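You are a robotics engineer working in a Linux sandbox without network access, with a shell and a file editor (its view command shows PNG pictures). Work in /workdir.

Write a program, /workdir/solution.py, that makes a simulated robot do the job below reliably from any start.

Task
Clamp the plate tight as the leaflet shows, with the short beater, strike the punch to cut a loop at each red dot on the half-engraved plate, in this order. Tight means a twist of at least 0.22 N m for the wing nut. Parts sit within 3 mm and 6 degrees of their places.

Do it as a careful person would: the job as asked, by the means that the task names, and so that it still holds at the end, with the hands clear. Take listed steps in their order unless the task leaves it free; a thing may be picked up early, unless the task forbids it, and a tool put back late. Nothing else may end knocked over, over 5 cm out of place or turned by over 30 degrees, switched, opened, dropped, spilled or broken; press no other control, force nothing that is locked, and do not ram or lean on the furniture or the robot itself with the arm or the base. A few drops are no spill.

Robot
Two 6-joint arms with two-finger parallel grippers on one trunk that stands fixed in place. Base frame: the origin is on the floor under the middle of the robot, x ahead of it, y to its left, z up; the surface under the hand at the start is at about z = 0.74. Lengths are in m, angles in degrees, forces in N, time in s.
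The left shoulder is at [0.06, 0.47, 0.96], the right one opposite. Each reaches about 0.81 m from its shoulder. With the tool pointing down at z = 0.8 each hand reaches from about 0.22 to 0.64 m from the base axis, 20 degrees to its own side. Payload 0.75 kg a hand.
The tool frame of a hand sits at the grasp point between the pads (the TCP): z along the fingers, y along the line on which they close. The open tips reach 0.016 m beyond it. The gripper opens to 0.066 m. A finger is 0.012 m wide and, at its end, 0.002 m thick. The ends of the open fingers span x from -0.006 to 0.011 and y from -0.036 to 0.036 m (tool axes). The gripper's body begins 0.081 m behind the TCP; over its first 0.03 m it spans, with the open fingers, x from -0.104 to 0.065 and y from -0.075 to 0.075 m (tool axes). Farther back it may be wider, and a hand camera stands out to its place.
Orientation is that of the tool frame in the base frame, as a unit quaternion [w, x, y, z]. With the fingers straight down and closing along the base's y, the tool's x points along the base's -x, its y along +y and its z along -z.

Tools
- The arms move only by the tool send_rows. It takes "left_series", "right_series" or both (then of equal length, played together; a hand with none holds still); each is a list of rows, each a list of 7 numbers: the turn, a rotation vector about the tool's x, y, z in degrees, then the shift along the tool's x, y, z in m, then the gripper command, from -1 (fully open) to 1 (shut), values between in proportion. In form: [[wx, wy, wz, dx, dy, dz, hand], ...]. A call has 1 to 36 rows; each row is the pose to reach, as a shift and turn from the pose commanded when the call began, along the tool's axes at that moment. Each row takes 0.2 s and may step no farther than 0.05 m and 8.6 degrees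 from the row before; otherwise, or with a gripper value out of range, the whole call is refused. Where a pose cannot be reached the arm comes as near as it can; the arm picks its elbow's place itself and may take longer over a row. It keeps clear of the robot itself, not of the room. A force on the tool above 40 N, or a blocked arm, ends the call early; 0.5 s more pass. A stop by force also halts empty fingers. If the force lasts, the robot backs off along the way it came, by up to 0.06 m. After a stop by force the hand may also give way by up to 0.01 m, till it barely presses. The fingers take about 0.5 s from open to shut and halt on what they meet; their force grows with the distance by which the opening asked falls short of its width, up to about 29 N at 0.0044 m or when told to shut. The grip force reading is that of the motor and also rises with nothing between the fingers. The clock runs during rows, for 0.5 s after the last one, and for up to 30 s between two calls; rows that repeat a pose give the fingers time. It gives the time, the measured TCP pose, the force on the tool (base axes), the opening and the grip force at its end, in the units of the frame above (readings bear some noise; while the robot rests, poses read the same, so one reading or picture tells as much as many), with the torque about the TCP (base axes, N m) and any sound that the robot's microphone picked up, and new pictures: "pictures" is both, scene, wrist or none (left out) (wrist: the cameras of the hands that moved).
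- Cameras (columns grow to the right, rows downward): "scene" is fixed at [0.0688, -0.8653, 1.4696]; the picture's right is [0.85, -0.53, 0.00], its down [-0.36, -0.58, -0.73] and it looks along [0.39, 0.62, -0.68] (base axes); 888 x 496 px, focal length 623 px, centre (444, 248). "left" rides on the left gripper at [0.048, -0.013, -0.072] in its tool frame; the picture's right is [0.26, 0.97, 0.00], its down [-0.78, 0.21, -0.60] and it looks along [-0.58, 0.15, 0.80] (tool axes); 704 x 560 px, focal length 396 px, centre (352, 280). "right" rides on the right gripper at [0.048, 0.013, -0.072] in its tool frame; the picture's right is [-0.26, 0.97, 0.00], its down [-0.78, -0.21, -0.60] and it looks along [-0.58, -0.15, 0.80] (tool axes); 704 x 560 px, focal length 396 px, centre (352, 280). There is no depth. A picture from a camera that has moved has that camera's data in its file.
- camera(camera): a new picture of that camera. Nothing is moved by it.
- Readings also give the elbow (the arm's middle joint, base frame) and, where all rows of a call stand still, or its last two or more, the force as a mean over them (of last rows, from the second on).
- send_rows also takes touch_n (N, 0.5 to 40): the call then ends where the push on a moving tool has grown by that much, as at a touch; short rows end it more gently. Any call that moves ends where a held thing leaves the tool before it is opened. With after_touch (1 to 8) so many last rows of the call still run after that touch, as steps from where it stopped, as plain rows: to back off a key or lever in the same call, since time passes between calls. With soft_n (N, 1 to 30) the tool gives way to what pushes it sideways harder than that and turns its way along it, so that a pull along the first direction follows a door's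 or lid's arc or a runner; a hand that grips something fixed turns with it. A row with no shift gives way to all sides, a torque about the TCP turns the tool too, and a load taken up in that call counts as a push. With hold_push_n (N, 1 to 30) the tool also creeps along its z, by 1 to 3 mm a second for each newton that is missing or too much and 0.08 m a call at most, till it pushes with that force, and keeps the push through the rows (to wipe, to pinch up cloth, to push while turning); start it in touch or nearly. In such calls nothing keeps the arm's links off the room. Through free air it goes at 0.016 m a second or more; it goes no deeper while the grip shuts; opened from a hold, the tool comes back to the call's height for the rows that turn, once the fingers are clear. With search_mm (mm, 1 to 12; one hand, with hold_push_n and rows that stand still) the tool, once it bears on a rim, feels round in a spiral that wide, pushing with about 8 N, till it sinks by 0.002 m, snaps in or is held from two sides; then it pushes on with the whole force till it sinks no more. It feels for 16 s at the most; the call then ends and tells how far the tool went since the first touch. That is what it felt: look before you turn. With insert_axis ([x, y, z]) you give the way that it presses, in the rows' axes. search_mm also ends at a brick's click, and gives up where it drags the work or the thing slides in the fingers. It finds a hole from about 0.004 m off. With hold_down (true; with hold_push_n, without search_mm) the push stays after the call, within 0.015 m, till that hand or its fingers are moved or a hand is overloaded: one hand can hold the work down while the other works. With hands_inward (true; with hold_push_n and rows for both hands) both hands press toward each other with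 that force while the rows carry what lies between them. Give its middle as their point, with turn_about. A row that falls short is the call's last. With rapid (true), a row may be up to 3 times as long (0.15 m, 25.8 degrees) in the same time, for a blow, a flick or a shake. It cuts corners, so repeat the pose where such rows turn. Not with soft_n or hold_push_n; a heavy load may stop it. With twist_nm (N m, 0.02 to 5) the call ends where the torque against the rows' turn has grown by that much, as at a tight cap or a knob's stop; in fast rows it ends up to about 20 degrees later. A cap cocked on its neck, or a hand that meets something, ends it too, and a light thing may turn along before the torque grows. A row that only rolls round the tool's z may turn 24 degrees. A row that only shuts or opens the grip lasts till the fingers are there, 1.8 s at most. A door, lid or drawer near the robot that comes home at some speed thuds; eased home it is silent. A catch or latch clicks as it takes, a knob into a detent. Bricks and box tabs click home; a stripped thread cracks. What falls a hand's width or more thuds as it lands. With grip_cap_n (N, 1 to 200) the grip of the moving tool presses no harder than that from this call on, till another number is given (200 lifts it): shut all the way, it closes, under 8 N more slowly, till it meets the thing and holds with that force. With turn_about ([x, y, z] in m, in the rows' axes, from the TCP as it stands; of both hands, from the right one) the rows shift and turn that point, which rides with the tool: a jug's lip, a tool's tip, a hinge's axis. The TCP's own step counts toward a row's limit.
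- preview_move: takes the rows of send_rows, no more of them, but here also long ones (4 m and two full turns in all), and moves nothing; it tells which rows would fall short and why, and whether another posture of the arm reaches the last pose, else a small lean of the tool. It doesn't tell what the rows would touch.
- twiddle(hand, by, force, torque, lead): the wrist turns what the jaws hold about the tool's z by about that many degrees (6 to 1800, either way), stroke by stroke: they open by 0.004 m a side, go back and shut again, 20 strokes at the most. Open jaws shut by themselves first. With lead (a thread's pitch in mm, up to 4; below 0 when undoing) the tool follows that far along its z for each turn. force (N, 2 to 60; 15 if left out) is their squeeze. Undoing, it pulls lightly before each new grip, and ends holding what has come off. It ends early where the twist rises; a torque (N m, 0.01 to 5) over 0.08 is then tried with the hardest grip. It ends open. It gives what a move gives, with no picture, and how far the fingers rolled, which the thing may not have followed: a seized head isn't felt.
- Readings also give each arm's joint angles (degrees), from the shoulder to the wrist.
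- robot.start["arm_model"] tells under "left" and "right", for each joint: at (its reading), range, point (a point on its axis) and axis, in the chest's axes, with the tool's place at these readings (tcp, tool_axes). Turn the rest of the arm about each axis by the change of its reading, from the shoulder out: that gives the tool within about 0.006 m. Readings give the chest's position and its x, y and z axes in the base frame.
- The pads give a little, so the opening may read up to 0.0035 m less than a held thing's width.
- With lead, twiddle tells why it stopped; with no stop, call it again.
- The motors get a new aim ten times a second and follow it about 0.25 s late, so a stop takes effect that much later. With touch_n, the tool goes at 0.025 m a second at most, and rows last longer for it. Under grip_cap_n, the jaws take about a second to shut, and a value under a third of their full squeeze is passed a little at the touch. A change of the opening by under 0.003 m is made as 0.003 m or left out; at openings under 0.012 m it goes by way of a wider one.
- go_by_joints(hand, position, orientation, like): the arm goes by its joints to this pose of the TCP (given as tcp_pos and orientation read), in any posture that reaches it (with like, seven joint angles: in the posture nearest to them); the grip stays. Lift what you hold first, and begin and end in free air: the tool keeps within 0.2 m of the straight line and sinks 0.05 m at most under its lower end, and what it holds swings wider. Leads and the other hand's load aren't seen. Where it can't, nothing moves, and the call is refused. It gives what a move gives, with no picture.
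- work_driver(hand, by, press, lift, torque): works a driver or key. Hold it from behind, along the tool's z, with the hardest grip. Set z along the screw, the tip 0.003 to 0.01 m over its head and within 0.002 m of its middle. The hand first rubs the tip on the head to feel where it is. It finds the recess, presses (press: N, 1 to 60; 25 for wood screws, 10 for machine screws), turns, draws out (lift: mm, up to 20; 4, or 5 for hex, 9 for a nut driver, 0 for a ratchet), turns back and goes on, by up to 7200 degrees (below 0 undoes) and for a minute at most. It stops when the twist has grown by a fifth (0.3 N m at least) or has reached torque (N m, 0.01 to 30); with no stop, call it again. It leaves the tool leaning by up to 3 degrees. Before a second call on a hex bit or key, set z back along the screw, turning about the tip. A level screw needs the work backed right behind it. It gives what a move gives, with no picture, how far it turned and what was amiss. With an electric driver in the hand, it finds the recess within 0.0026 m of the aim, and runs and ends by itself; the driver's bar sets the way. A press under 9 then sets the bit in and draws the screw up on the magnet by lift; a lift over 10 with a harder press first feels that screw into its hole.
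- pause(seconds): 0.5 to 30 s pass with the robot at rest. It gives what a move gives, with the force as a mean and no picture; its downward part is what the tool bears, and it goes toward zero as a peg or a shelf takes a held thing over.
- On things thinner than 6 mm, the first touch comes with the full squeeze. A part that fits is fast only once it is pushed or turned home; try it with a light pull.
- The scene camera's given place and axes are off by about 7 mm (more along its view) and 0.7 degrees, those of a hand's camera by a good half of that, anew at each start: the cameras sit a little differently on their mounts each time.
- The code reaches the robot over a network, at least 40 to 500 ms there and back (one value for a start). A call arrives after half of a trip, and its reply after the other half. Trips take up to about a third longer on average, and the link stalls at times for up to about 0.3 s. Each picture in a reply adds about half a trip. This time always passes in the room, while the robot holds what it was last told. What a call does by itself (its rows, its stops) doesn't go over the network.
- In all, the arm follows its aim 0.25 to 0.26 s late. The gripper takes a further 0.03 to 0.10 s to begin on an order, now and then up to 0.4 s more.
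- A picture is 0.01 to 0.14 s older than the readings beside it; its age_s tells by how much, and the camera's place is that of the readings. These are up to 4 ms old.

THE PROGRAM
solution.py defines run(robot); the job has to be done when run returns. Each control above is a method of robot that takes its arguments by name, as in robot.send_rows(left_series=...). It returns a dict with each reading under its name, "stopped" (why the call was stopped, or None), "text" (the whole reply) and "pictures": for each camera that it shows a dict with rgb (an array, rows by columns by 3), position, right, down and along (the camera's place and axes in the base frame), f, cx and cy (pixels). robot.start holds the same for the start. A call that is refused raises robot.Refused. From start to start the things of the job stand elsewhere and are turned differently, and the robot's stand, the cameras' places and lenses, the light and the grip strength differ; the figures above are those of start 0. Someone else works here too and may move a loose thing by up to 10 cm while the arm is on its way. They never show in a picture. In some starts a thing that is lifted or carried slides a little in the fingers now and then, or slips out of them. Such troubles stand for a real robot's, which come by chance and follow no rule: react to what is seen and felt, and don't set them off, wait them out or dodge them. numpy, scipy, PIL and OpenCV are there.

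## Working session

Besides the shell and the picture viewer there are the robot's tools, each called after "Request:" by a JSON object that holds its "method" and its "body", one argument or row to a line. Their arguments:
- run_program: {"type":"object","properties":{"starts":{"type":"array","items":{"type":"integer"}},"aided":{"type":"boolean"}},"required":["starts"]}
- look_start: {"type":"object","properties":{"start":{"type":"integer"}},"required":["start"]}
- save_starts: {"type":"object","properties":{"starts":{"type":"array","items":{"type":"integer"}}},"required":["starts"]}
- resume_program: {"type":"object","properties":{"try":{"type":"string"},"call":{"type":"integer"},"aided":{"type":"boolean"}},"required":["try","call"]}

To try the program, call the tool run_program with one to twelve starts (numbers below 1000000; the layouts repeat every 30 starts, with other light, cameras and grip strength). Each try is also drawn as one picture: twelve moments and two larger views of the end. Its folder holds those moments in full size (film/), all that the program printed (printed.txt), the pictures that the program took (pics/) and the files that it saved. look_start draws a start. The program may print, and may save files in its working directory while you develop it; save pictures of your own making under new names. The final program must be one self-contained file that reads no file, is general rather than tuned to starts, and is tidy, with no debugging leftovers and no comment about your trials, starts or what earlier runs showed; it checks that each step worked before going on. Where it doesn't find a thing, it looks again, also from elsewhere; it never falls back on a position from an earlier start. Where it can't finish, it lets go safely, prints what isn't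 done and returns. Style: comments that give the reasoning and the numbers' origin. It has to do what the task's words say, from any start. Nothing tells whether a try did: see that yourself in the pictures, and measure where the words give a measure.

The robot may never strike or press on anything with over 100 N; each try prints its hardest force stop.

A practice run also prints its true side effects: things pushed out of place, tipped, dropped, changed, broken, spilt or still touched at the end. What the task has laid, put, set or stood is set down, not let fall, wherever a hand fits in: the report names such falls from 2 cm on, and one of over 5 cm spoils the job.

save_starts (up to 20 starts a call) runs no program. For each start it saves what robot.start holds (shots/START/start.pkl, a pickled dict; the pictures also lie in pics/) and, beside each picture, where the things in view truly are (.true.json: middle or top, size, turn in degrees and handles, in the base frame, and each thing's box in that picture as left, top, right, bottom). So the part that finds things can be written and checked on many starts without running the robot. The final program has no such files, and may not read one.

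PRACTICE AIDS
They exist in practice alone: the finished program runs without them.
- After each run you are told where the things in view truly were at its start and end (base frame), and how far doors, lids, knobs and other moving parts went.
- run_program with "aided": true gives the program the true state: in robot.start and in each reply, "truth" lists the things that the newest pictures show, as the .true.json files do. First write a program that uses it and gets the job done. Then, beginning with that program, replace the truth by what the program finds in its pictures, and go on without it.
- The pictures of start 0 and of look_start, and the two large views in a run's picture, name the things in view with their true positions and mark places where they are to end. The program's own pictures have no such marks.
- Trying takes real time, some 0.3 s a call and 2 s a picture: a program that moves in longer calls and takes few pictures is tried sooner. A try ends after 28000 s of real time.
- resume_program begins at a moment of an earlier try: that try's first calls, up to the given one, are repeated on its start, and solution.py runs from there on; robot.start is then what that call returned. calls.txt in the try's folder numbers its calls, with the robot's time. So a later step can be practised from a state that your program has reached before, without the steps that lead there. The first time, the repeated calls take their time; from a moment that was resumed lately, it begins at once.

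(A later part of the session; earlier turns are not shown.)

Request:
{"method": "run_program", "body": {
  "starts": [90,92,93,94,97,98,100,103,104,107,113,116],
  "aided": true
}}

```text
start 90: the program ran to its end; ended at 738 s after 405 calls; force stops 0; side effects: none; picture: runs/044_start90/film.png
truly, at the start (base frame, m): round anvil middle [0.483, 0.41, 0.749], turned 123.0 degrees; leather ring middle [0.564, 0.164, 0.749], turned -102.0 degrees; half-engraved plate middle [0.346, 0.258, 0.754], turned 12.0 degrees; heel post middle [0.38, -0.269, 0.76], turned 9.0 degrees; clamp strap middle [0.64, -0.111, 0.746], turned -93.0 degrees; heel post middle [0.537, -0.372, 0.76], turned -109.0 degrees; clamp strap middle [0.428, -0.374, 0.746], turned -41.0 degrees; heel post middle [0.569, -0.452, 0.76], turned 179.0 degrees; clamp strap middle [0.637, -0.264, 0.746], turned 113.0 degrees; wing nut middle [0.639, -0.187, 0.747], turned -19.0 degrees; wing nut middle [0.269, -0.146, 0.747], turned 73.0 degrees; wing nut middle [0.535, -0.246, 0.747], turned -152.0 degrees; short beater middle [0.464, -0.569, 0.762], turned -176.0 degrees
truly, at the end (base frame, m): half-engraved plate middle [0.456, -0.061, 0.796], turned -92.0 degrees; heel post middle [0.59, -0.06, 0.79], turned -100.0 degrees; clamp strap middle [0.64, -0.111, 0.746], turned -93.0 degrees; heel post middle [0.388, 0.057, 0.79], turned -86.0 degrees; clamp strap middle [0.564, -0.06, 0.816], turned -180.0 degrees; heel post middle [0.387, -0.177, 0.79], turned 93.0 degrees; clamp strap middle [0.402, 0.033, 0.816], turned -57.0 degrees; wing nut middle [0.639, -0.187, 0.747], turned -19.0 degrees; wing nut middle [0.269, -0.146, 0.747], turned 73.0 degrees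; wing nut middle [0.535, -0.246, 0.747], turned -152.0 degrees; short beater middle [0.464, -0.569, 0.762], turned -176.0 degrees; teal punch middle [0.669, 0.343, 0.806], turned -96.0 degrees
trouble: stopped in row 5 (right hand): the held thing left the tool; the commanded pose is now the measured one
trouble: stopped in row 5 (right hand): the held thing left the tool; the commanded pose is now the measured one
giving up: no hand can take a strap
not done: put the clamp together; tighten the wing nuts; cut the loops and put the tools back

start 92: the program ran to its end; ended at 823 s after 430 calls; force stops 0; side effects: none; picture: runs/044_start92/film.png
truly, at the start (base frame, m): round anvil middle [0.478, 0.381, 0.749], turned 15.0 degrees; leather ring middle [0.54, 0.205, 0.749], turned -90.0 degrees; half-engraved plate middle [0.358, 0.237, 0.754], turned -94.0 degrees; heel post middle [0.443, -0.325, 0.76], turned 179.0 degrees; clamp strap middle [0.38, -0.388, 0.746], turned -17.0 degrees; heel post middle [0.602, -0.413, 0.76], turned 138.0 degrees; clamp strap middle [0.276, -0.3, 0.746], turned -146.0 degrees; heel post middle [0.521, -0.253, 0.76], turned -28.0 degrees; clamp strap middle [0.651, -0.332, 0.746], turned -176.0 degrees; wing nut middle [0.544, -0.312, 0.747], turned -179.0 degrees; wing nut middle [0.27, 0.029, 0.747], turned -79.0 degrees; wing nut middle [0.401, -0.248, 0.747], turned 142.0 degrees; short beater middle [0.449, -0.521, 0.762], turned -5.0 degrees; leaflet middle [0.74, -0.043, 0.873], turned -94.0 degrees
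truly, at the end (base frame, m): leather ring middle [0.455, -0.061, 0.779], turned -63.0 degrees; half-engraved plate middle [0.453, -0.061, 0.796], turned -91.0 degrees; heel post middle [0.59, -0.06, 0.79], turned -111.0 degrees; clamp strap middle [0.563, -0.06, 0.816], turned 0.0 degrees; heel post middle [0.388, -0.177, 0.79], turned -154.0 degrees; clamp strap middle [0.401, -0.154, 0.816], turned -120.0 degrees; heel post middle [0.388, 0.057, 0.79], turned 18.0 degrees; clamp strap middle [0.402, 0.033, 0.816], turned -60.0 degrees; wing nut middle [0.563, -0.06, 0.842], turned 162.0 degrees; wing nut middle [0.27, 0.029, 0.747], turned -79.0 degrees; wing nut middle [0.401, -0.248, 0.747], turned 142.0 degrees; short beater middle [0.449, -0.521, 0.762], turned -5.0 degrees; teal punch middle [0.649, 0.364, 0.806], turned -112.0 degrees
trouble: stopped in row 1 (right hand): the held thing left the tool; the commanded pose is now the measured one
giving up: a nut was not found
not done: put the clamp together; tighten the wing nuts; cut the loops and put the tools back

start 93: the program ran to its end; ended at 1034 s after 337 calls; force stops 0; side effects: none; picture: runs/044_start93/film.png
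truly, at the start (base frame, m): round anvil middle [0.435, 0.3, 0.749], turned -37.0 degrees; leather ring middle [0.567, 0.141, 0.749], turned 84.0 degrees; half-engraved plate middle [0.373, 0.155, 0.754], turned -179.0 degrees; heel post middle [0.495, -0.354, 0.76], turned 177.0 degrees; clamp strap middle [0.621, -0.314, 0.746], turned -20.0 degrees; heel post middle [0.454, -0.556, 0.76], turned -47.0 degrees; clamp strap middle [0.345, -0.325, 0.746], turned -19.0 degrees; heel post middle [0.556, -0.345, 0.76], turned 172.0 degrees; clamp strap middle [0.332, -0.219, 0.746], turned 50.0 degrees; wing nut middle [0.723, -0.477, 0.747], turned 119.0 degrees; wing nut middle [0.569, -0.605, 0.747], turned 134.0 degrees; wing nut middle [0.684, -0.164, 0.747], turned -104.0 degrees; short beater middle [0.496, -0.446, 0.762], turned 3.0 degrees; teal punch middle [0.552, 0.286, 0.806], turned -107.0 degrees
truly, at the end (base frame, m): round anvil middle [0.505, -0.111, 0.779], turned 61.0 degrees; leather ring middle [0.567, 0.141, 0.749], turned 84.0 degrees; half-engraved plate middle [0.373, 0.155, 0.754], turned -179.0 degrees; heel post middle [0.495, -0.354, 0.76], turned 177.0 degrees; clamp strap middle [0.621, -0.314, 0.746], turned -20.0 degrees; heel post middle [0.454, -0.556, 0.76], turned -47.0 degrees; clamp strap middle [0.345, -0.325, 0.746], turned -19.0 degrees; heel post middle [0.556, -0.345, 0.76], turned 172.0 degrees; wing nut middle [0.443, -0.336, 0.747], turned 114.0 degrees; wing nut middle [0.569, -0.605, 0.747], turned 134.0 degrees; wing nut middle [0.684, -0.164, 0.747], turned -104.0 degrees; short beater middle [0.496, -0.446, 0.762], turned 3.0 degrees; teal punch middle [0.552, 0.286, 0.806], turned -107.0 degrees; punch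 stand middle [0.554, 0.288, 0.761], turned -107.0 degrees
trouble: stopped in row 3 (right hand): the held thing left the tool; the commanded pose is now the measured one
trouble: the ring is not in the hand
trouble: the ring is not in the hand
trouble: the ring is not in the hand
trouble: the ring is not in the hand
trouble: the ring is not in the hand
trouble: the ring is not in the hand
trouble: the ring is not in the hand
trouble: the ring is not in the hand
trouble: the ring is not in the hand
trouble: the ring is not in the hand
trouble: the ring is not in the hand
trouble: the ring is not in the hand
trouble: the ring is not in the hand
trouble: the ring is not in the hand
giving up: a ring does not stay in its place
not done: put the clamp together; tighten the wing nuts; cut the loops and put the tools back

start 94: the program ran to its end; ended at 1956 s after 967 calls; force stops 0; side effects: none; picture: runs/044_start94/film.png
truly, at the start (base frame, m): round anvil middle [0.351, 0.33, 0.749], turned 19.0 degrees; leather ring middle [0.563, 0.172, 0.749], turned -100.0 degrees; half-engraved plate middle [0.343, 0.127, 0.754], turned -110.0 degrees; heel post middle [0.387, -0.29, 0.76], turned 10.0 degrees; clamp strap middle [0.453, -0.352, 0.746], turned -105.0 degrees; heel post middle [0.504, -0.264, 0.76], turned -60.0 degrees; clamp strap middle [0.355, -0.428, 0.746], turned -65.0 degrees; heel post middle [0.566, -0.494, 0.76], turned -92.0 degrees; clamp strap middle [0.517, -0.373, 0.746], turned -90.0 degrees; wing nut middle [0.691, -0.462, 0.747], turned -145.0 degrees; wing nut middle [0.325, -0.337, 0.747], turned -153.0 degrees; wing nut middle [0.276, -0.262, 0.747], turned -79.0 degrees; short beater middle [0.51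, -0.6, 0.762], turned 163.0 degrees; teal punch middle [0.586, 0.324, 0.806], turned -99.0 degrees
truly, at the end (base frame, m): leather ring middle [0.455, -0.109, 0.779], turned -78.0 degrees; half-engraved plate middle [0.455, -0.108, 0.796], turned -89.0 degrees; heel post middle [0.59, -0.11, 0.79], turned -120.0 degrees; clamp strap middle [0.562, -0.11, 0.816], turned -1.0 degrees; heel post middle [0.387, -0.227, 0.79], turned 103.0 degrees; clamp strap middle [0.401, -0.203, 0.816], turned -121.0 degrees; heel post middle [0.387, 0.007, 0.79], turned 48.0 degrees; clamp strap middle [0.401, -0.016, 0.816], turned -61.0 degrees; wing nut middle [0.401, -0.017, 0.835], turned 8.0 degrees; wing nut middle [0.563, -0.11, 0.835], turned 114.0 degrees; wing nut middle [0.401, -0.204, 0.835], turned 141.0 degrees; short beater middle [0.51, -0.597, 0.762], turned 162.0 degrees; teal punch middle [0.546, 0.316, 0.779], turned 102.0 degrees
trouble: the anvil is not where it was
trouble: stopped in row 5 (right hand): the held thing left the tool; the commanded pose is now the measured one
trouble: the plate is not in the hand
giving up: the punch does not come to stand on its dot
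not done: cut the loops and put the tools back

start 97: the program ran to its end; ended at 1814 s after 953 calls; force stops 3, the hardest at 40 N; side effects: none; picture: runs/044_start97/film.png
truly, at the start (base frame, m): round anvil middle [0.391, 0.434, 0.749], turned 107.0 degrees; leather ring middle [0.577, 0.203, 0.749], turned -108.0 degrees; half-engraved plate middle [0.371, 0.258, 0.754], turned 8.0 degrees; heel post middle [0.466, -0.279, 0.76], turned 128.0 degrees; clamp strap middle [0.317, -0.392, 0.746], turned 57.0 degrees; heel post middle [0.592, -0.341, 0.76], turned -7.0 degrees; clamp strap middle [0.572, -0.262, 0.746], turned 7.0 degrees; heel post middle [0.646, -0.051, 0.76], turned -128.0 degrees; clamp strap middle [0.281, -0.123, 0.746], turned -76.0 degrees; wing nut middle [0.564, -0.193, 0.747], turned -30.0 degrees; wing nut middle [0.382, -0.321, 0.747], turned 49.0 degrees; wing nut middle [0.439, -0.39, 0.747], turned -125.0 degrees; short beater middle [0.577, -0.505, 0.762], turned 165.0 degrees
truly, at the end (base frame, m): leather ring middle [0.456, -0.011, 0.779], turned -115.0 degrees; half-engraved plate middle [0.455, -0.011, 0.796], turned -92.0 degrees; heel post middle [0.59, -0.01, 0.79], turned 177.0 degrees; clamp strap middle [0.4, -0.104, 0.816], turned -120.0 degrees; heel post middle [0.388, 0.106, 0.79], turned -59.0 degrees; clamp strap middle [0.401, 0.084, 0.816], turned 118.0 degrees; heel post middle [0.388, -0.126, 0.79], turned -60.0 degrees; clamp strap middle [0.562, -0.01, 0.816], turned 176.0 degrees; wing nut middle [0.563, -0.01, 0.835], turned 79.0 degrees; wing nut middle [0.401, -0.103, 0.835], turned 115.0 degrees; wing nut middle [0.401, 0.083, 0.835], turned 76.0 degrees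; short beater middle [0.599, -0.498, 0.762], turned 161.0 degrees; teal punch middle [0.648, 0.41, 0.805], turned -56.0 degrees; punch stand middle [0.645, 0.405, 0.761], turned -55.0 degrees
trouble: stopped in row 5 (right hand): the force on the tool passed its limit at 40 N (the readings are from after the stop); the commanded pose is now the measured one
trouble: stopped in row 5 (right hand): the force on the tool passed its limit at 40 N (the readings are from after the stop); the commanded pose is now the measured one
trouble: stopped in row 6 (right hand): the force on the tool passed its limit at 40 N (the readings are from after the stop); the commanded pose is now the measured one
done

start 98: the program ran to its end; ended at 1923 s after 1036 calls; force stops 4, the hardest at 40 N; side effects: chase punch is still touched; picture: runs/044_start98/film.png
truly, at the start (base frame, m): round anvil middle [0.535, 0.466, 0.749], turned 71.0 degrees; leather ring middle [0.573, 0.285, 0.749], turned -89.0 degrees; half-engraved plate middle [0.365, 0.32, 0.754], turned 20.0 degrees; heel post middle [0.439, -0.238, 0.76], turned -141.0 degrees; clamp strap middle [0.512, -0.205, 0.746], turned 96.0 degrees; heel post middle [0.556, -0.138, 0.76], turned 20.0 degrees; clamp strap middle [0.651, -0.105, 0.746], turned 11.0 degrees; heel post middle [0.404, -0.302, 0.76], turned -26.0 degrees; clamp strap middle [0.596, -0.268, 0.746], turned -91.0 degrees; wing nut middle [0.334, -0.197, 0.747], turned 66.0 degrees; wing nut middle [0.343, -0.086, 0.747], turned -81.0 degrees; wing nut middle [0.659, -0.258, 0.747], turned -88.0 degrees; short beater middle [0.533, -0.459, 0.762], turned -138.0 degrees
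truly, at the end (base frame, m): leather ring middle [0.506, 0.039, 0.779], turned -115.0 degrees; half-engraved plate middle [0.505, 0.04, 0.796], turned -91.0 degrees; heel post middle [0.64, 0.04, 0.79], turned 135.0 degrees; clamp strap middle [0.451, 0.133, 0.816], turned -59.0 degrees; clamp strap middle [0.612, 0.041, 0.816], turned -2.0 degrees; wing nut middle [0.613, 0.04, 0.835], turned 9.0 degrees; short beater middle [0.543, -0.443, 0.762], turned -139.0 degrees; teal punch middle [0.314, 0.473, 1.054], turned -89.0 degrees
trouble: the strap is not where it was
trouble: the nut is not in the hand
trouble: stopped in row 6 (right hand): the force on the tool passed its limit at 40 N (the readings are from after the stop); the commanded pose is now the measured one
giving up: stopped in row 4 (right hand): the force on the tool passed its limit at 40 N (the readings are from after the stop); the commanded pose is now the measured one
not done: cut the loops and put the tools back

start 100: the program ran to its end; ended at 1941 s after 1095 calls; force stops 9, the hardest at 40 N; side effects: chase punch is still touched; picture: runs/044_start100/film.png
truly, at the start (base frame, m): round anvil middle [0.371, 0.462, 0.749], turned -168.0 degrees; leather ring middle [0.596, 0.206, 0.749], turned 87.0 degrees; half-engraved plate middle [0.347, 0.27, 0.754], turned -88.0 degrees; heel post middle [0.328, -0.184, 0.76], turned -39.0 degrees; clamp strap middle [0.35, -0.403, 0.746], turned -140.0 degrees; heel post middle [0.394, -0.22, 0.76], turned 40.0 degrees; clamp strap middle [0.619, -0.188, 0.746], turned 7.0 degrees; heel post middle [0.632, -0.07, 0.76], turned 101.0 degrees; clamp strap middle [0.456, -0.317, 0.746], turned 13.0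 degrees; wing nut middle [0.461, -0.22, 0.747], turned 2.0 degrees; wing nut middle [0.61, -0.311, 0.747], turned -36.0 degrees; wing nut middle [0.317, -0.134, 0.747], turned 3.0 degrees; short beater middle [0.551, -0.426, 0.762], turned 160.0 degrees
truly, at the end (base frame, m): leather ring middle [0.455, -0.009, 0.779], turned 67.0 degrees; half-engraved plate middle [0.455, -0.011, 0.796], turned -92.0 degrees; heel post middle [0.387, 0.107, 0.79], turned -82.0 degrees; clamp strap middle [0.4, 0.084, 0.816], turned 121.0 degrees; heel post middle [0.589, -0.012, 0.791], turned -60.0 degrees; clamp strap middle [0.562, -0.009, 0.816], turned -45.0 degrees; heel post middle [0.387, -0.127, 0.79], turned 174.0 degrees; clamp strap middle [0.401, -0.103, 0.816], turned 60.0 degrees; wing nut middle [0.401, 0.083, 0.835], turned 58.0 degrees; wing nut middle [0.401, -0.103, 0.835], turned 147.0 degrees; wing nut middle [0.563, -0.01, 0.835], turned 157.0 degrees; short beater middle [0.533, -0.187, 0.874], turned -116.0 degrees; teal punch middle [0.325, 0.473, 1.051], turned -114.0 degrees; leaflet middle [0.785, -0.115, 0.873], turned -85.0 degrees; punch stand middle [0.607, 0.409, 0.761], turned -111.0 degrees
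trouble: stopped in row 5 (right hand): the held thing left the tool; the commanded pose is now the measured one
trouble: stopped in row 13 (right hand): the force on the tool passed its limit at 40 N (the readings are from after the stop); the commanded pose is now the measured one
trouble: stopped in row 1 (right hand): the force on the tool passed its limit at 40 N (the readings are from after the stop); the commanded pose is now the measured one
trouble: stopped in row 5 (right hand): the force on the tool passed its limit at 40 N (the readings are from after the stop); the commanded pose is now the measured one
trouble: stopped in row 4 (right hand): the force on the tool passed its limit at 40 N (the readings are from after the stop); the commanded pose is now the measured one
giving up: stopped in row 5 (right hand): the force on the tool passed its limit at 40 N (the readings are from after the stop); the commanded pose is now the measured one
not done: cut the loops and put the tools back

start 103: the program ran to its end; ended at 947 s after 477 calls; force stops 0; side effects: none; picture: runs/044_start103/film.png
truly, at the start (base frame, m): round anvil middle [0.313, 0.175, 0.749], turned -50.0 degrees; leather ring middle [0.566, 0.311, 0.749], turned -117.0 degrees; half-engraved plate middle [0.351, 0.322, 0.754], turned -91.0 degrees; heel post middle [0.555, -0.118, 0.76], turned 40.0 degrees; clamp strap middle [0.412, -0.156, 0.746], turned 111.0 degrees; heel post middle [0.317, -0.271, 0.76], turned -46.0 degrees; clamp strap middle [0.49, -0.245, 0.746], turned -152.0 degrees; heel post middle [0.288, -0.151, 0.76], turned -42.0 degrees; clamp strap middle [0.579, -0.2, 0.746], turned -166.0 degrees; wing nut middle [0.318, -0.095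, 0.747], turned -37.0 degrees; wing nut middle [0.631, -0.044, 0.747], turned 136.0 degrees; wing nut middle [0.416, -0.281, 0.747], turned -3.0 degrees; short beater middle [0.652, -0.424, 0.762], turned 50.0 degrees
truly, at the end (base frame, m): leather ring middle [0.456, 0.039, 0.779], turned -139.0 degrees; half-engraved plate middle [0.454, 0.039, 0.796], turned -87.0 degrees; heel post middle [0.387, 0.156, 0.79], turned -10.0 degrees; clamp strap middle [0.562, 0.041, 0.816], turned -1.0 degrees; heel post middle [0.388, -0.077, 0.79], turned 87.0 degrees; clamp strap middle [0.4, 0.133, 0.816], turned -60.0 degrees; heel post middle [0.59, 0.04, 0.79], turned 36.0 degrees; clamp strap middle [0.4, -0.053, 0.816], turned -120.0 degrees; wing nut middle [0.401, 0.134, 0.842], turned 121.0 degrees; wing nut middle [0.631, -0.044, 0.747], turned 136.0 degrees; wing nut middle [0.563, 0.04, 0.842], turned 159.0 degrees; short beater middle [0.652, -0.424, 0.762], turned 50.0 degrees; teal punch middle [0.556, 0.471, 0.806], turned -52.0 degrees; punch stand middle [0.555, 0.473, 0.761], turned -52.0 degrees
giving up: no hand can take a nut
not done: put the clamp together; tighten the wing nuts; cut the loops and put the tools back

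start 104: the program ran to its end; ended at 1056 s after 541 calls; force stops 0; side effects: none; picture: runs/044_start104/film.png
truly, at the start (base frame, m): round anvil middle [0.419, 0.518, 0.749], turned -77.0 degrees; leather ring middle [0.632, 0.228, 0.749], turned 171.0 degrees; half-engraved plate middle [0.417, 0.319, 0.754], turned 80.0 degrees; heel post middle [0.341, -0.02, 0.76], turned 130.0 degrees; clamp strap middle [0.471, -0.215, 0.746], turned -2.0 degrees; heel post middle [0.467, -0.487, 0.76], turned -66.0 degrees; clamp strap middle [0.431, -0.294, 0.746], turned 88.0 degrees; heel post middle [0.633, -0.235, 0.76], turned -89.0 degrees; clamp strap middle [0.749, -0.333, 0.746], turned 124.0 degrees; wing nut middle [0.359, -0.273, 0.747], turned -90.0 degrees; wing nut middle [0.543, -0.276, 0.747], turned -61.0 degrees; wing nut middle [0.565, -0.345, 0.747], turned -157.0 degrees; short beater middle [0.5, -0.425, 0.762], turned 0.0 degrees
truly, at the end (base frame, m): leather ring middle [0.506, -0.009, 0.779], turned 162.0 degrees; half-engraved plate middle [0.506, -0.011, 0.796], turned -92.0 degrees; heel post middle [0.438, 0.107, 0.79], turned -109.0 degrees; clamp strap middle [0.452, -0.103, 0.816], turned -120.0 degrees; heel post middle [0.64, -0.01, 0.79], turned -137.0 degrees; clamp strap middle [0.613, -0.009, 0.816], turned -180.0 degrees; wing nut middle [0.613, -0.01, 0.842], turned 113.0 degrees; short beater middle [0.5, -0.425, 0.762], turned 0.0 degrees
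trouble: the nut is not seen in its place
giving up: a nut was not found
not done: put the clamp together; tighten the wing nuts; cut the loops and put the tools back

start 107: the program ran to its end; ended at 1735 s after 832 calls; force stops 0; side effects: none; picture: runs/044_start107/film.png
truly, at the start (base frame, m): round anvil middle [0.463, 0.384, 0.749], turned 162.0 degrees; leather ring middle [0.543, 0.187, 0.749], turned -88.0 degrees; half-engraved plate middle [0.353, 0.203, 0.754], turned 101.0 degrees; clamp strap middle [0.271, -0.228, 0.746], turned -135.0 degrees; heel post middle [0.455, -0.314, 0.76], turned -22.0 degrees; clamp strap middle [0.528, -0.443, 0.746], turned -149.0 degrees; heel post middle [0.357, -0.415, 0.76], turned 138.0 degrees; clamp strap middle [0.484, -0.366, 0.746], turned 17.0 degrees; wing nut middle [0.57, -0.291, 0.747], turned 2.0 degrees; wing nut middle [0.316, -0.34, 0.747], turned 2.0 degrees; wing nut middle [0.352, -0.267, 0.747], turned 125.0 degrees; short beater middle [0.448, -0.558, 0.762], turned 160.0 degrees; teal punch middle [0.672, 0.222, 0.806], turned -89.0 degrees; punch stand middle [0.673, 0.225, 0.761], turned -89.0 degrees
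truly, at the end (base frame, m): leather ring middle [0.456, -0.11, 0.779], turned -57.0 degrees; half-engraved plate middle [0.457, -0.11, 0.796], turned -88.0 degrees; heel post middle [0.387, -0.227, 0.79], turned -149.0 degrees; clamp strap middle [0.401, -0.204, 0.816], turned -122.0 degrees; heel post middle [0.59, -0.111, 0.79], turned -123.0 degrees; clamp strap middle [0.564, -0.111, 0.816], turned 176.0 degrees; heel post middle [0.388, 0.007, 0.79], turned 67.0 degrees; clamp strap middle [0.4, -0.017, 0.816], turned -62.0 degrees; wing nut middle [0.563, -0.11, 0.835], turned 36.0 degrees; wing nut middle [0.401, -0.204, 0.835], turned 80.0 degrees; wing nut middle [0.401, -0.016, 0.835], turned 8.0 degrees; short beater middle [0.466, -0.556, 0.762], turned 157.0 degrees
trouble: the strap is not where it was
trouble: the nut is not in the hand
done

start 113: the program ran to its end; ended at 2223 s after 1391 calls; force stops 6, the hardest at 40 N; side effects: chase punch is still touched; picture: runs/044_start113/film.png
truly, at the start (base frame, m): round anvil middle [0.383, 0.42, 0.749], turned -1.0 degrees; leather ring middle [0.576, 0.287, 0.749], turned -87.0 degrees; half-engraved plate middle [0.378, 0.272, 0.754], turned -172.0 degrees; heel post middle [0.472, -0.21, 0.76], turned 13.0 degrees; clamp strap middle [0.544, -0.166, 0.746], turned -90.0 degrees; heel post middle [0.621, -0.263, 0.76], turned 17.0 degrees; clamp strap middle [0.625, -0.17, 0.746], turned 83.0 degrees; heel post middle [0.336, -0.132, 0.76], turned 79.0 degrees; clamp strap middle [0.412, -0.257, 0.746], turned -40.0 degrees; wing nut middle [0.41, -0.152, 0.747], turned -86.0 degrees; wing nut middle [0.683, -0.151, 0.747], turned 76.0 degrees;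 wing nut middle [0.52, -0.307, 0.747], turned -133.0 degrees; short beater middle [0.65, -0.437, 0.762], turned 175.0 degrees; teal punch middle [0.529, 0.442, 0.806], turned -118.0 degrees
truly, at the end (base frame, m): leather ring middle [0.504, 0.041, 0.779], turned -115.0 degrees; half-engraved plate middle [0.504, 0.041, 0.796], turned -89.0 degrees; heel post middle [0.438, 0.157, 0.79], turned -105.0 degrees; clamp strap middle [0.451, 0.134, 0.816], turned -62.0 degrees; heel post middle [0.437, -0.077, 0.79], turned 35.0 degrees; clamp strap middle [0.451, -0.053, 0.816], turned 58.0 degrees; heel post middle [0.64, 0.039, 0.79], turned 93.0 degrees; clamp strap middle [0.614, 0.041, 0.816], turned 173.0 degrees; wing nut middle [0.451, 0.134, 0.835], turned -42.0 degrees; wing nut middle [0.451, -0.054, 0.835], turned 23.0 degrees; wing nut middle [0.613, 0.04, 0.835], turned 20.0 degrees; short beater middle [0.514, -0.068, 0.831], turned -99.0 degrees; teal punch middle [0.323, 0.472, 1.06], turned -68.0 degrees; leaflet middle [0.837, 0.088, 0.873], turned -97.0 degrees; punch stand middle [0.529, 0.442, 0.761], turned -118.0 degrees
trouble: the nut is not in the hand
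trouble: the nut is not in the hand
trouble: stopped in row 5 (right hand): the force on the tool passed its limit at 40 N (the readings are from after the stop); the commanded pose is now the measured one
giving up: stopped in row 4 (right hand): the force on the tool passed its limit at 40 N (the readings are from after the stop); the commanded pose is now the measured one
not done: cut the loops and put the tools back

start 116: the program crashed; ended at 1331 s after 647 calls; force stops 0; side effects: chase nut is still touched; chase nut does not stay where it was left; picture: runs/044_start116/film.png
truly, at the start (base frame, m): round anvil middle [0.421, 0.453, 0.749], turned 86.0 degrees; leather ring middle [0.606, 0.258, 0.749], turned -86.0 degrees; half-engraved plate middle [0.401, 0.26, 0.754], turned 11.0 degrees; heel post middle [0.419, -0.131, 0.76], turned 154.0 degrees; clamp strap middle [0.498, -0.184, 0.746], turned -134.0 degrees; heel post middle [0.651, -0.228, 0.76], turned 49.0 degrees; clamp strap middle [0.508, -0.342, 0.746], turned 137.0 degrees; heel post middle [0.644, -0.084, 0.76], turned -64.0 degrees; clamp strap middle [0.68, -0.286, 0.746], turned -172.0 degrees; wing nut middle [0.365, -0.139, 0.747], turned 74.0 degrees; wing nut middle [0.755, -0.261, 0.747], turned 65.0 degrees; wing nut middle [0.32, -0.03, 0.747], turned -70.0 degrees; short beater middle [0.563, -0.441, 0.762], turned 12.0 degrees
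truly, at the end (base frame, m): leather ring middle [0.505, 0.038, 0.779], turned -112.0 degrees; half-engraved plate middle [0.504, 0.039, 0.796], turned -92.0 degrees; heel post middle [0.64, 0.04, 0.79], turned -177.0 degrees; clamp strap middle [0.451, 0.133, 0.816], turned 121.0 degrees; heel post middle [0.438, 0.157, 0.79], turned -17.0 degrees; clamp strap middle [0.612, 0.04, 0.816], turned -1.0 degrees; heel post middle [0.437, -0.076, 0.79], turned -10.0 degrees; clamp strap middle [0.452, -0.053, 0.816], turned -120.0 degrees; wing nut middle [0.365, -0.139, 0.747], turned 74.0 degrees; wing nut middle [0.772, -0.257, 0.747], turned 144.0 degrees; wing nut middle [0.324, -0.009, 0.802], turned -69.0 degrees; short beater middle [0.563, -0.441, 0.762], turned 12.0 degrees; teal punch middle [0.687, 0.408, 0.806], turned -125.0 degrees
trouble: the nut is not in the hand
trouble: the strap is not where it was
giving up: the nut does not go into its place
Traceback (most recent call last):
  File "solution.py", line 2589, in run
    try: _run(Counting(robot))
         ~~~~^^^^^^^^^^^^^^^^^
  File "solution.py", line 2467, in run
    let_go(shop, chasing)
    ~~~~~~^^^^^^^^^^^^^^^
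  File "solution.py", line 2587, in let_go
    _let(shop,c)
    ~~~~^^^^^^^^
  File "solution.py", line 2445, in let_go
    set_down(arm.hold, arm.hold.origin)
    ~~~~~~~~^^^^^^^^^^^^^^^^^^^^^^^^^^^
  File "solution.py", line 1775, in set_down
    hold.release()
    ~~~~~~~~~~~~^^
  File "solution.py", line 1727, in release
    arm.relax()
    ~~~~~~~~~^^
  File "solution.py", line 749, in relax
    self.send([fk(self.side, self.command_q)])
    ~~~~~~~~~^^^^^^^^^^^^^^^^^^^^^^^^^^^^^^^^^
  File "solution.py", line 690, in send
    self.read(self.robot.send_rows(**{self.side + "_series": rows.tolist()}, **options))
              ~~~~~~~~~~~~~~~~~~~~^^^^^^^^^^^^^^^^^^^^^^^^^^^^^^^^^^^^^^^^^^^^^^^^^^^^^
  File "solution.py", line 2519, in f
    DBG['calls']+=1; r=a(**k); DBG['t']=r.get('time_s',0) if isinstance(r,dict) else 0
                       ~^^^^^
Refused: row 1 steps farther than a row can; nothing moved
```

```bash
cd /workdir; cat > log.sh <<'E'
#!/bin/bash
# log.sh RUN [START] : condensed log
d=$(ls -d /workdir/runs/${1}_start${2:-*} | tail -1); cat $d/log.txt | sed 's/np.float64//g; s/  */ /g; s/\[ /[/g' | cut -c1-${W:-160}
E
cat tmp/m.py; ./log.sh 044 90 | grep -v "line_up\|align\|press\|inspect\| met \| seat " | tail -42
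```

```text
import sys,cv2,glob,numpy as np
# m.py run cols scale names...
r=glob.glob('/workdir/runs/%03d_*'%int(sys.argv[1].split(':')[0])+(sys.argv[1].split(':')[1] if ':' in sys.argv[1] else ''))[0]; cols=int(sys.argv[2]); sc=float(sys.argv[3])
ims=[cv2.imread(r+'/d%03d.jpg'%int(n) if n.isdigit() else r+'/'+n) for n in sys.argv[4:]]
ims=[cv2.resize(i,None,fx=sc,fy=sc,interpolation=cv2.INTER_AREA) for i in ims]
h=max(i.shape[0] for i in ims); w=max(i.shape[1] for i in ims); M=np.zeros(((len(ims)+cols-1)//cols*h,cols*w,3),np.uint8)
for k,i in enumerate(ims): M[k//cols*h:k//cols*h+i.shape[0],k%cols*w:k%cols*w+i.shape[1]]=i
cv2.imwrite('/workdir/tmp/a.png',M)
[178 359s] STATE p2 at call 178
[178 359s] plan post right True 1.896 1.896 0 29 30
[180 367s] take post m0.87/119 [0.2 -0.1 0.2] #21
[184 372s] at [0.27 -0.46 -0.1 ] [0.85 0.91 1.36]
[185 374s] width 0.0166
[217 424s] STATE p3 at call 217
[217 424s] plan post right True 1.433 1.433 0 19 20
[219 434s] take post m0.79/105 [0.8 3.6 1.2] #28
[225 442s] at [-0.1 0.14 -0.3 ] [-1.49 0.9 0.31]
[226 443s] width 0.0166
[254 484s] STATE p4 at call 254
[254 484s] plan post right True 0.0571 0.0571 0 0 0
[256 496s] take post m0.64/84 [-2.2 0.2 -0.2] #34
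[261 502s] at [0.02 0.06 0.01] [-1.92 -0.42 -1.34]
[262 503s] width 0.0168
[283 532s] STATE p5 at call 283
[283 532s] plan strap right True 1.153 1.153 0 20 20
[285 540s] take strap m0.97/148 [-0.1 0.9 -0.6] #39
[291 548s] at [0.56 -0.03 -0.5 ] [-0.51 0.7 1.43]
[292 549s] width 0.0173
[293 552s] TROUBLE stopped in row 5 (right hand): the held thing left the tool; the commanded pose is now the measured one
[296 555s] dropped strap [0.42 -0.38 0.77] [189.7 -47.7 -24.3] y-93.0 t0 [-18.2 -313.4 -24.3] y-40.0 t0 [61.6 -414.8 -24.3] y142.0 t0 #40
[299 563s] find strap 0 [(1.0)]
[299 563s] plan strap right True 1.17 1.17 0 19 20
[301 570s] take strap m0.98/144 [-0.8 -0. 1.2] #41
[307 578s] at [0.26 -0.49 0.16] [-0.39 1.42 1.11]
[308 579s] width 0.0173
[309 581s] TROUBLE stopped in row 5 (right hand): the held thing left the tool; the commanded pose is now the measured one
[312 584s] dropped strap [0.43 -0.38 0.78] [189.7 -47.7 -24.3] y-93.0 t0 [-14.2 -313.4 -24.3] y-40.0 t0 [61.6 -414.8 -24.3] y142.0 t0 #42
[315 592s] find strap 0 [(1.0)]
[315 592s] plan strap right True 1.167 1.167 0 19 20
[317 600s] take strap m0.98/144 [-1. 0.1 1.2] #43
[322 607s] at [0.16 -0.55 0.09] [0.55 1.51 0.97]
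[323 608s] width 0.0173
[358 660s] STATE p6 at call 358
[358 660s] plan strap right True 1.357 1.357 0 10 10
[360 667s] take strap m0.97/151 [-0.4 -2.9 0.9] #49
[364 672s] at [-0.22 -0.5 0.25] [0.74 -0.24 -0.37]
[365 673s] width 0.0173
[404 729s] STATE p7 at call 404
[404 729s] GIVE UP no hand can take a strap
[404 729s] STATE last at call 404
```

```bash
cd /workdir; for s in 92 93 94 97 98 100 103 104 107 113 116; do echo "== $s"; W=130 ./log.sh 044 $s | grep "TROUBLE\|dropped\|GIVE\| fetch \|STOP" | sed 's/; the commanded.*//; s/(the readings.*//' | head -12; done
```

```text
== 92
[339 628s] TROUBLE stopped in row 1 (right hand): the held thing left the tool
[342 631s] dropped nut [0.56 -0.06 0.85] [103. -2.1 71.8] y162.0 t0 [-188.9 90.7 -23.2] y-79.0 t110 [-61.5 -188. -23.2] y142.0 t11
[429 820s] GIVE UP a nut was not found
== 93
[50 122s] fetch nut right 2.732 [0.71 -0.49 0.75] [0.36 -0.27 0.75]
[57 153s] TROUBLE stopped in row 3 (right hand): the held thing left the tool
[60 156s] dropped nut [0.71 -0.49 0.76] [251. -358.5 -23.4] y143.0 t110 [64.9 -492.7 -23.4] y134.0 t110 [176.9 -51. -23.4] y-104.0
[63 161s] fetch nut right 3.997 [0.75 -0.49 0.75] [0.43 -0.33 0.75]
[143 320s] fetch ring left 1.46 [0.57 0.14 0.74] [0.56 0.43 0.74]
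[152 368s] TROUBLE the ring is not in the hand
[154 370s] dropped ring [0.57 0.14 0.74] [57.9 253.2 -21.4] y84.0 t0 #12
[158 376s] fetch ring left 1.497 [0.57 0.14 0.74] [0.56 0.44 0.74]
[167 420s] TROUBLE the ring is not in the hand
[169 422s] dropped ring [0.57 0.14 0.74] [57.9 253.2 -21.4] y84.0 t0 #14
[173 428s] fetch ring left 1.457 [0.57 0.14 0.74] [0.43 0.35 0.74]
[180 469s] TROUBLE the ring is not in the hand
== 94
[55 170s] TROUBLE the anvil is not where it was
[132 318s] TROUBLE stopped in row 5 (right hand): the held thing left the tool
[135 322s] dropped plate [0.34 0.13 0.85] [-120.8 216.9 -16.1] y-110.0 t0 #15
[154 366s] TROUBLE the plate is not in the hand
[157 370s] dropped plate [0.34 0.11 0.74] [-117.8 221.9 -4.1] y-112.0 t13 #17
[941 1897s] GIVE UP the punch does not come to stand on its dot
== 97
[806 1550s] TROUBLE stopped in row 5 (right hand): the force on the tool passed its limit at 40 N 
[885 1674s] TROUBLE stopped in row 5 (right hand): the force on the tool passed its limit at 40 N 
[912 1730s] TROUBLE stopped in row 6 (right hand): the force on the tool passed its limit at 40 N 
== 98
[47 96s] fetch strap right 4.71 [0.65 -0.11 0.74] [0.52 -0.3 0.74]
[403 808s] TROUBLE the strap is not where it was
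[408 817s] fetch strap right 1.961 [0.61 -0.17 0.74] [0.43 -0.19 0.74]
[523 1007s] TROUBLE the nut is not in the hand
[526 1010s] dropped nut [0.67 -0.26 0.75] [108.8 1.7 71.6] y112.0 t0 [-53.9 94.6 71.6] y121.0 t0 [177.8 -282.8 -23.4] y-9.0 t110 #
[529 1020s] fetch nut right 2.41 [0.68 -0.24 0.75] [0.5 -0.25 0.75]
[1012 1881s] TROUBLE stopped in row 6 (right hand): the force on the tool passed its limit at 40 N 
[1016 1887s] GIVE UP stopped in row 4 (right hand): the force on the tool passed its limit at 40 N 
== 100
[666 1330s] TROUBLE stopped in row 5 (right hand): the held thing left the tool
[860 1580s] TROUBLE stopped in row 13 (right hand): the force on the tool passed its limit at 40 N 
[889 1614s] TROUBLE stopped in row 1 (right hand): the force on the tool passed its limit at 40 N 
[1030 1840s] TROUBLE stopped in row 5 (right hand): the force on the tool passed its limit at 40 N 
[1086 1919s] TROUBLE stopped in row 4 (right hand): the force on the tool passed its limit at 40 N 
[1090 1925s] GIVE UP stopped in row 5 (right hand): the force on the tool passed its limit at 40 N 
== 103
[476 938s] GIVE UP no hand can take a nut
== 104
[50 128s] fetch strap right 5.648 [0.75 -0.33 0.74] [0.36 -0.16 0.74]
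[451 880s] TROUBLE the nut is not seen in its place
[540 1053s] GIVE UP a nut was not found
== 107
[47 107s] fetch nut right 0.6485 [0.34 -0.27 0.75] [0.37 -0.32 0.75]
[296 618s] TROUBLE the strap is not where it was
[411 835s] TROUBLE the nut is not in the hand
[414 839s] dropped nut [0.37 -0.33 0.75] [-131.5 -229.1 -23.3] y2.0 t110 [-82.5 -222.8 -23.3] y82.0 t110 #64
== 113
[47 95s] fetch nut right 3.47 [0.67 -0.15 0.75] [0.46 -0.34 0.75]
[480 870s] TROUBLE the nut is not in the hand
[483 873s] dropped nut [0.53 -0.31 0.75] [-92.8 -192.5 -23.5] y-86.0 t110 [-34.8 -390.5 -23.5] y9.0 t110 [31.2 -369.5 -23.5] y-121
[493 896s] TROUBLE the nut is not in the hand
[496 900s] dropped nut [0.54 -0.33 0.75] [-92.8 -192.5 -23.5] y-86.0 t110 [-34.8 -390.5 -23.5] y9.0 t110 [44.2 -388.5 -23.5] y-65.
[499 908s] fetch nut right 0.8464 [0.56 -0.34 0.75] [0.51 -0.27 0.75]
[1382 2202s] TROUBLE stopped in row 5 (right hand): the force on the tool passed its limit at 40 N 
[1386 2208s] GIVE UP stopped in row 4 (right hand): the force on the tool passed its limit at 40 N 
== 116
[76 204s] fetch nut right 4.857 [0.75 -0.26 0.75] [0.44 -0.25 0.75]
[82 227s] TROUBLE the nut is not in the hand
[85 231s] dropped nut [0.74 -0.26 0.75] [-139.7 -180.3 -23.4] y74.0 t110 [268.2 -295.1 -23.4] y144.0 t110 [-185.6 -71.7 -23.4] y-7
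[265 623s] TROUBLE the strap is not where it was
[270 635s] fetch strap right 0.3091 [0.44 -0.32 0.74] [0.49 -0.33 0.74]
[628 1297s] GIVE UP the nut does not go into its place
```

```bash
cd /workdir; for s in 97 98 113; do echo "== $s"; W=170 ./log.sh 044 $s | sed -n '/STATE tight/,$p' | grep -v "line_up\|lower\| punch m" | sed 's/; the commanded.*//; s/(the readings.*//' | cut -c1-150 | awk -v s=$s '{a[NR]=$0} /TROUBLE|GIVE/{for(i=NR-3;i<=NR;i++) if(i>l){print a[i]}; l=NR}'; done
```

```text
== 97
[794 1532s] aside 0.3231 [29.31 56.77 40.55 42.54 80.93 -90.9 ]
[805 1548s] watch m0.91/80 m0.67/123 [-0.84 0.22 -0.59] [-2.71 -0.77 0.83 -0.39 -0.58 0.63] #92
[805 1548s] tip m0.67/45 [0.5 -1.08 0. ] 0.7095 [0.63 -0.79 -0.09] [-2.7 7.9 6.8] [-0.31 -1.34 -1.26] [-48.9 -2.3 80.8] y-101.0 t2 #93
[806 1550s] TROUBLE stopped in row 5 (right hand): the force on the tool passed its limit at 40 N 
[871 1655s] tip m0.48/56 [1.09 1. -0. ] 0.3647 [0.61 0.93 -0.34] [0. 2.3 6.5] [-0.15 -0.22 -1.18] [-43.9 -22.3 80.8] y-102.0 t3 #104
[884 1672s] watch m0.84/43 m0.74/92 [-1.16 0.61 -0.33] [7.2 -0.53 -5.01 -1.19 -23.73 1.05] #105
[884 1672s] tip m0.60/57 [0.58 0.18 0. ] 1.197 [0.73 0.47 0.08] [-2.8 5.4 6.5] [-0.63 -0.29 -1.52] [-44.9 -23.3 80.8] y-102.0 t3 #106
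[885 1674s] TROUBLE stopped in row 5 (right hand): the force on the tool passed its limit at 40 N 
[906 1712s] tip m0.59/59 [0.89 0.44 0. ] 1.878 [1.14 0.31 -0.43] [-2.4 4.7 4.6] [-0.48 0. -1.44] [-43.9 -22.3 80.8] y-102.0 t4 #109
[910 1726s] watch m0.66/35 m0.64/100 [-0.78 0.21 -0.12] [15.21 -1.73 -7.08 -1.18 -34.56 0.75] #110
[910 1726s] blow 2 0.058 0.4444 88 [-42.9 -22.3 80.8] y-103.0 t5 [0.1 -2.3 25.8] y-92.0 t0
[912 1730s] TROUBLE stopped in row 6 (right hand): the force on the tool passed its limit at 40 N 
== 98
[1001 1863s] aside 0.1324 [35.96 50.78 44.74 25.29 63.71 -53.7 ]
[1011 1879s] watch m0.93/68 m0.55/91 [-0. -0.99 -0.12] [10.68 -0.13 1.17 0.88 -0.95 0.17] #99
[1011 1879s] tip m0.85/41 [0.95 0.3 0. ] 1.437 [-0.07 0.27 0.34] [-1. 1.9 6.8] [0. 0. 0.] [-43.4 23.6 80.6] y-100.0 t1 #100
[1012 1881s] TROUBLE stopped in row 6 (right hand): the force on the tool passed its limit at 40 N 
[1016 1887s] GIVE UP stopped in row 4 (right hand): the force on the tool passed its limit at 40 N 
== 113
[1369 2181s] aside -0.1081 [30.11 60.12 34.91 44.09 68.8 -81.56]
[1381 2200s] watch m0.87/55 m0.65/129 [-0.11 0.36 -0.32] [8.8 -0.29 1.1 -0.52 -2.12 0.89] #110
[1381 2200s] tip m0.77/43 [0.47 0.66 0. ] 1.492 [0.76 0.24 -1.24] [-2.7 4.7 3.4] [0. 0. 0.] [-43.9 22.5 80.5] y-58.0 t2 #111
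[1382 2202s] TROUBLE stopped in row 5 (right hand): the force on the tool passed its limit at 40 N 
[1386 2208s] GIVE UP stopped in row 4 (right hand): the force on the tool passed its limit at 40 N 
```

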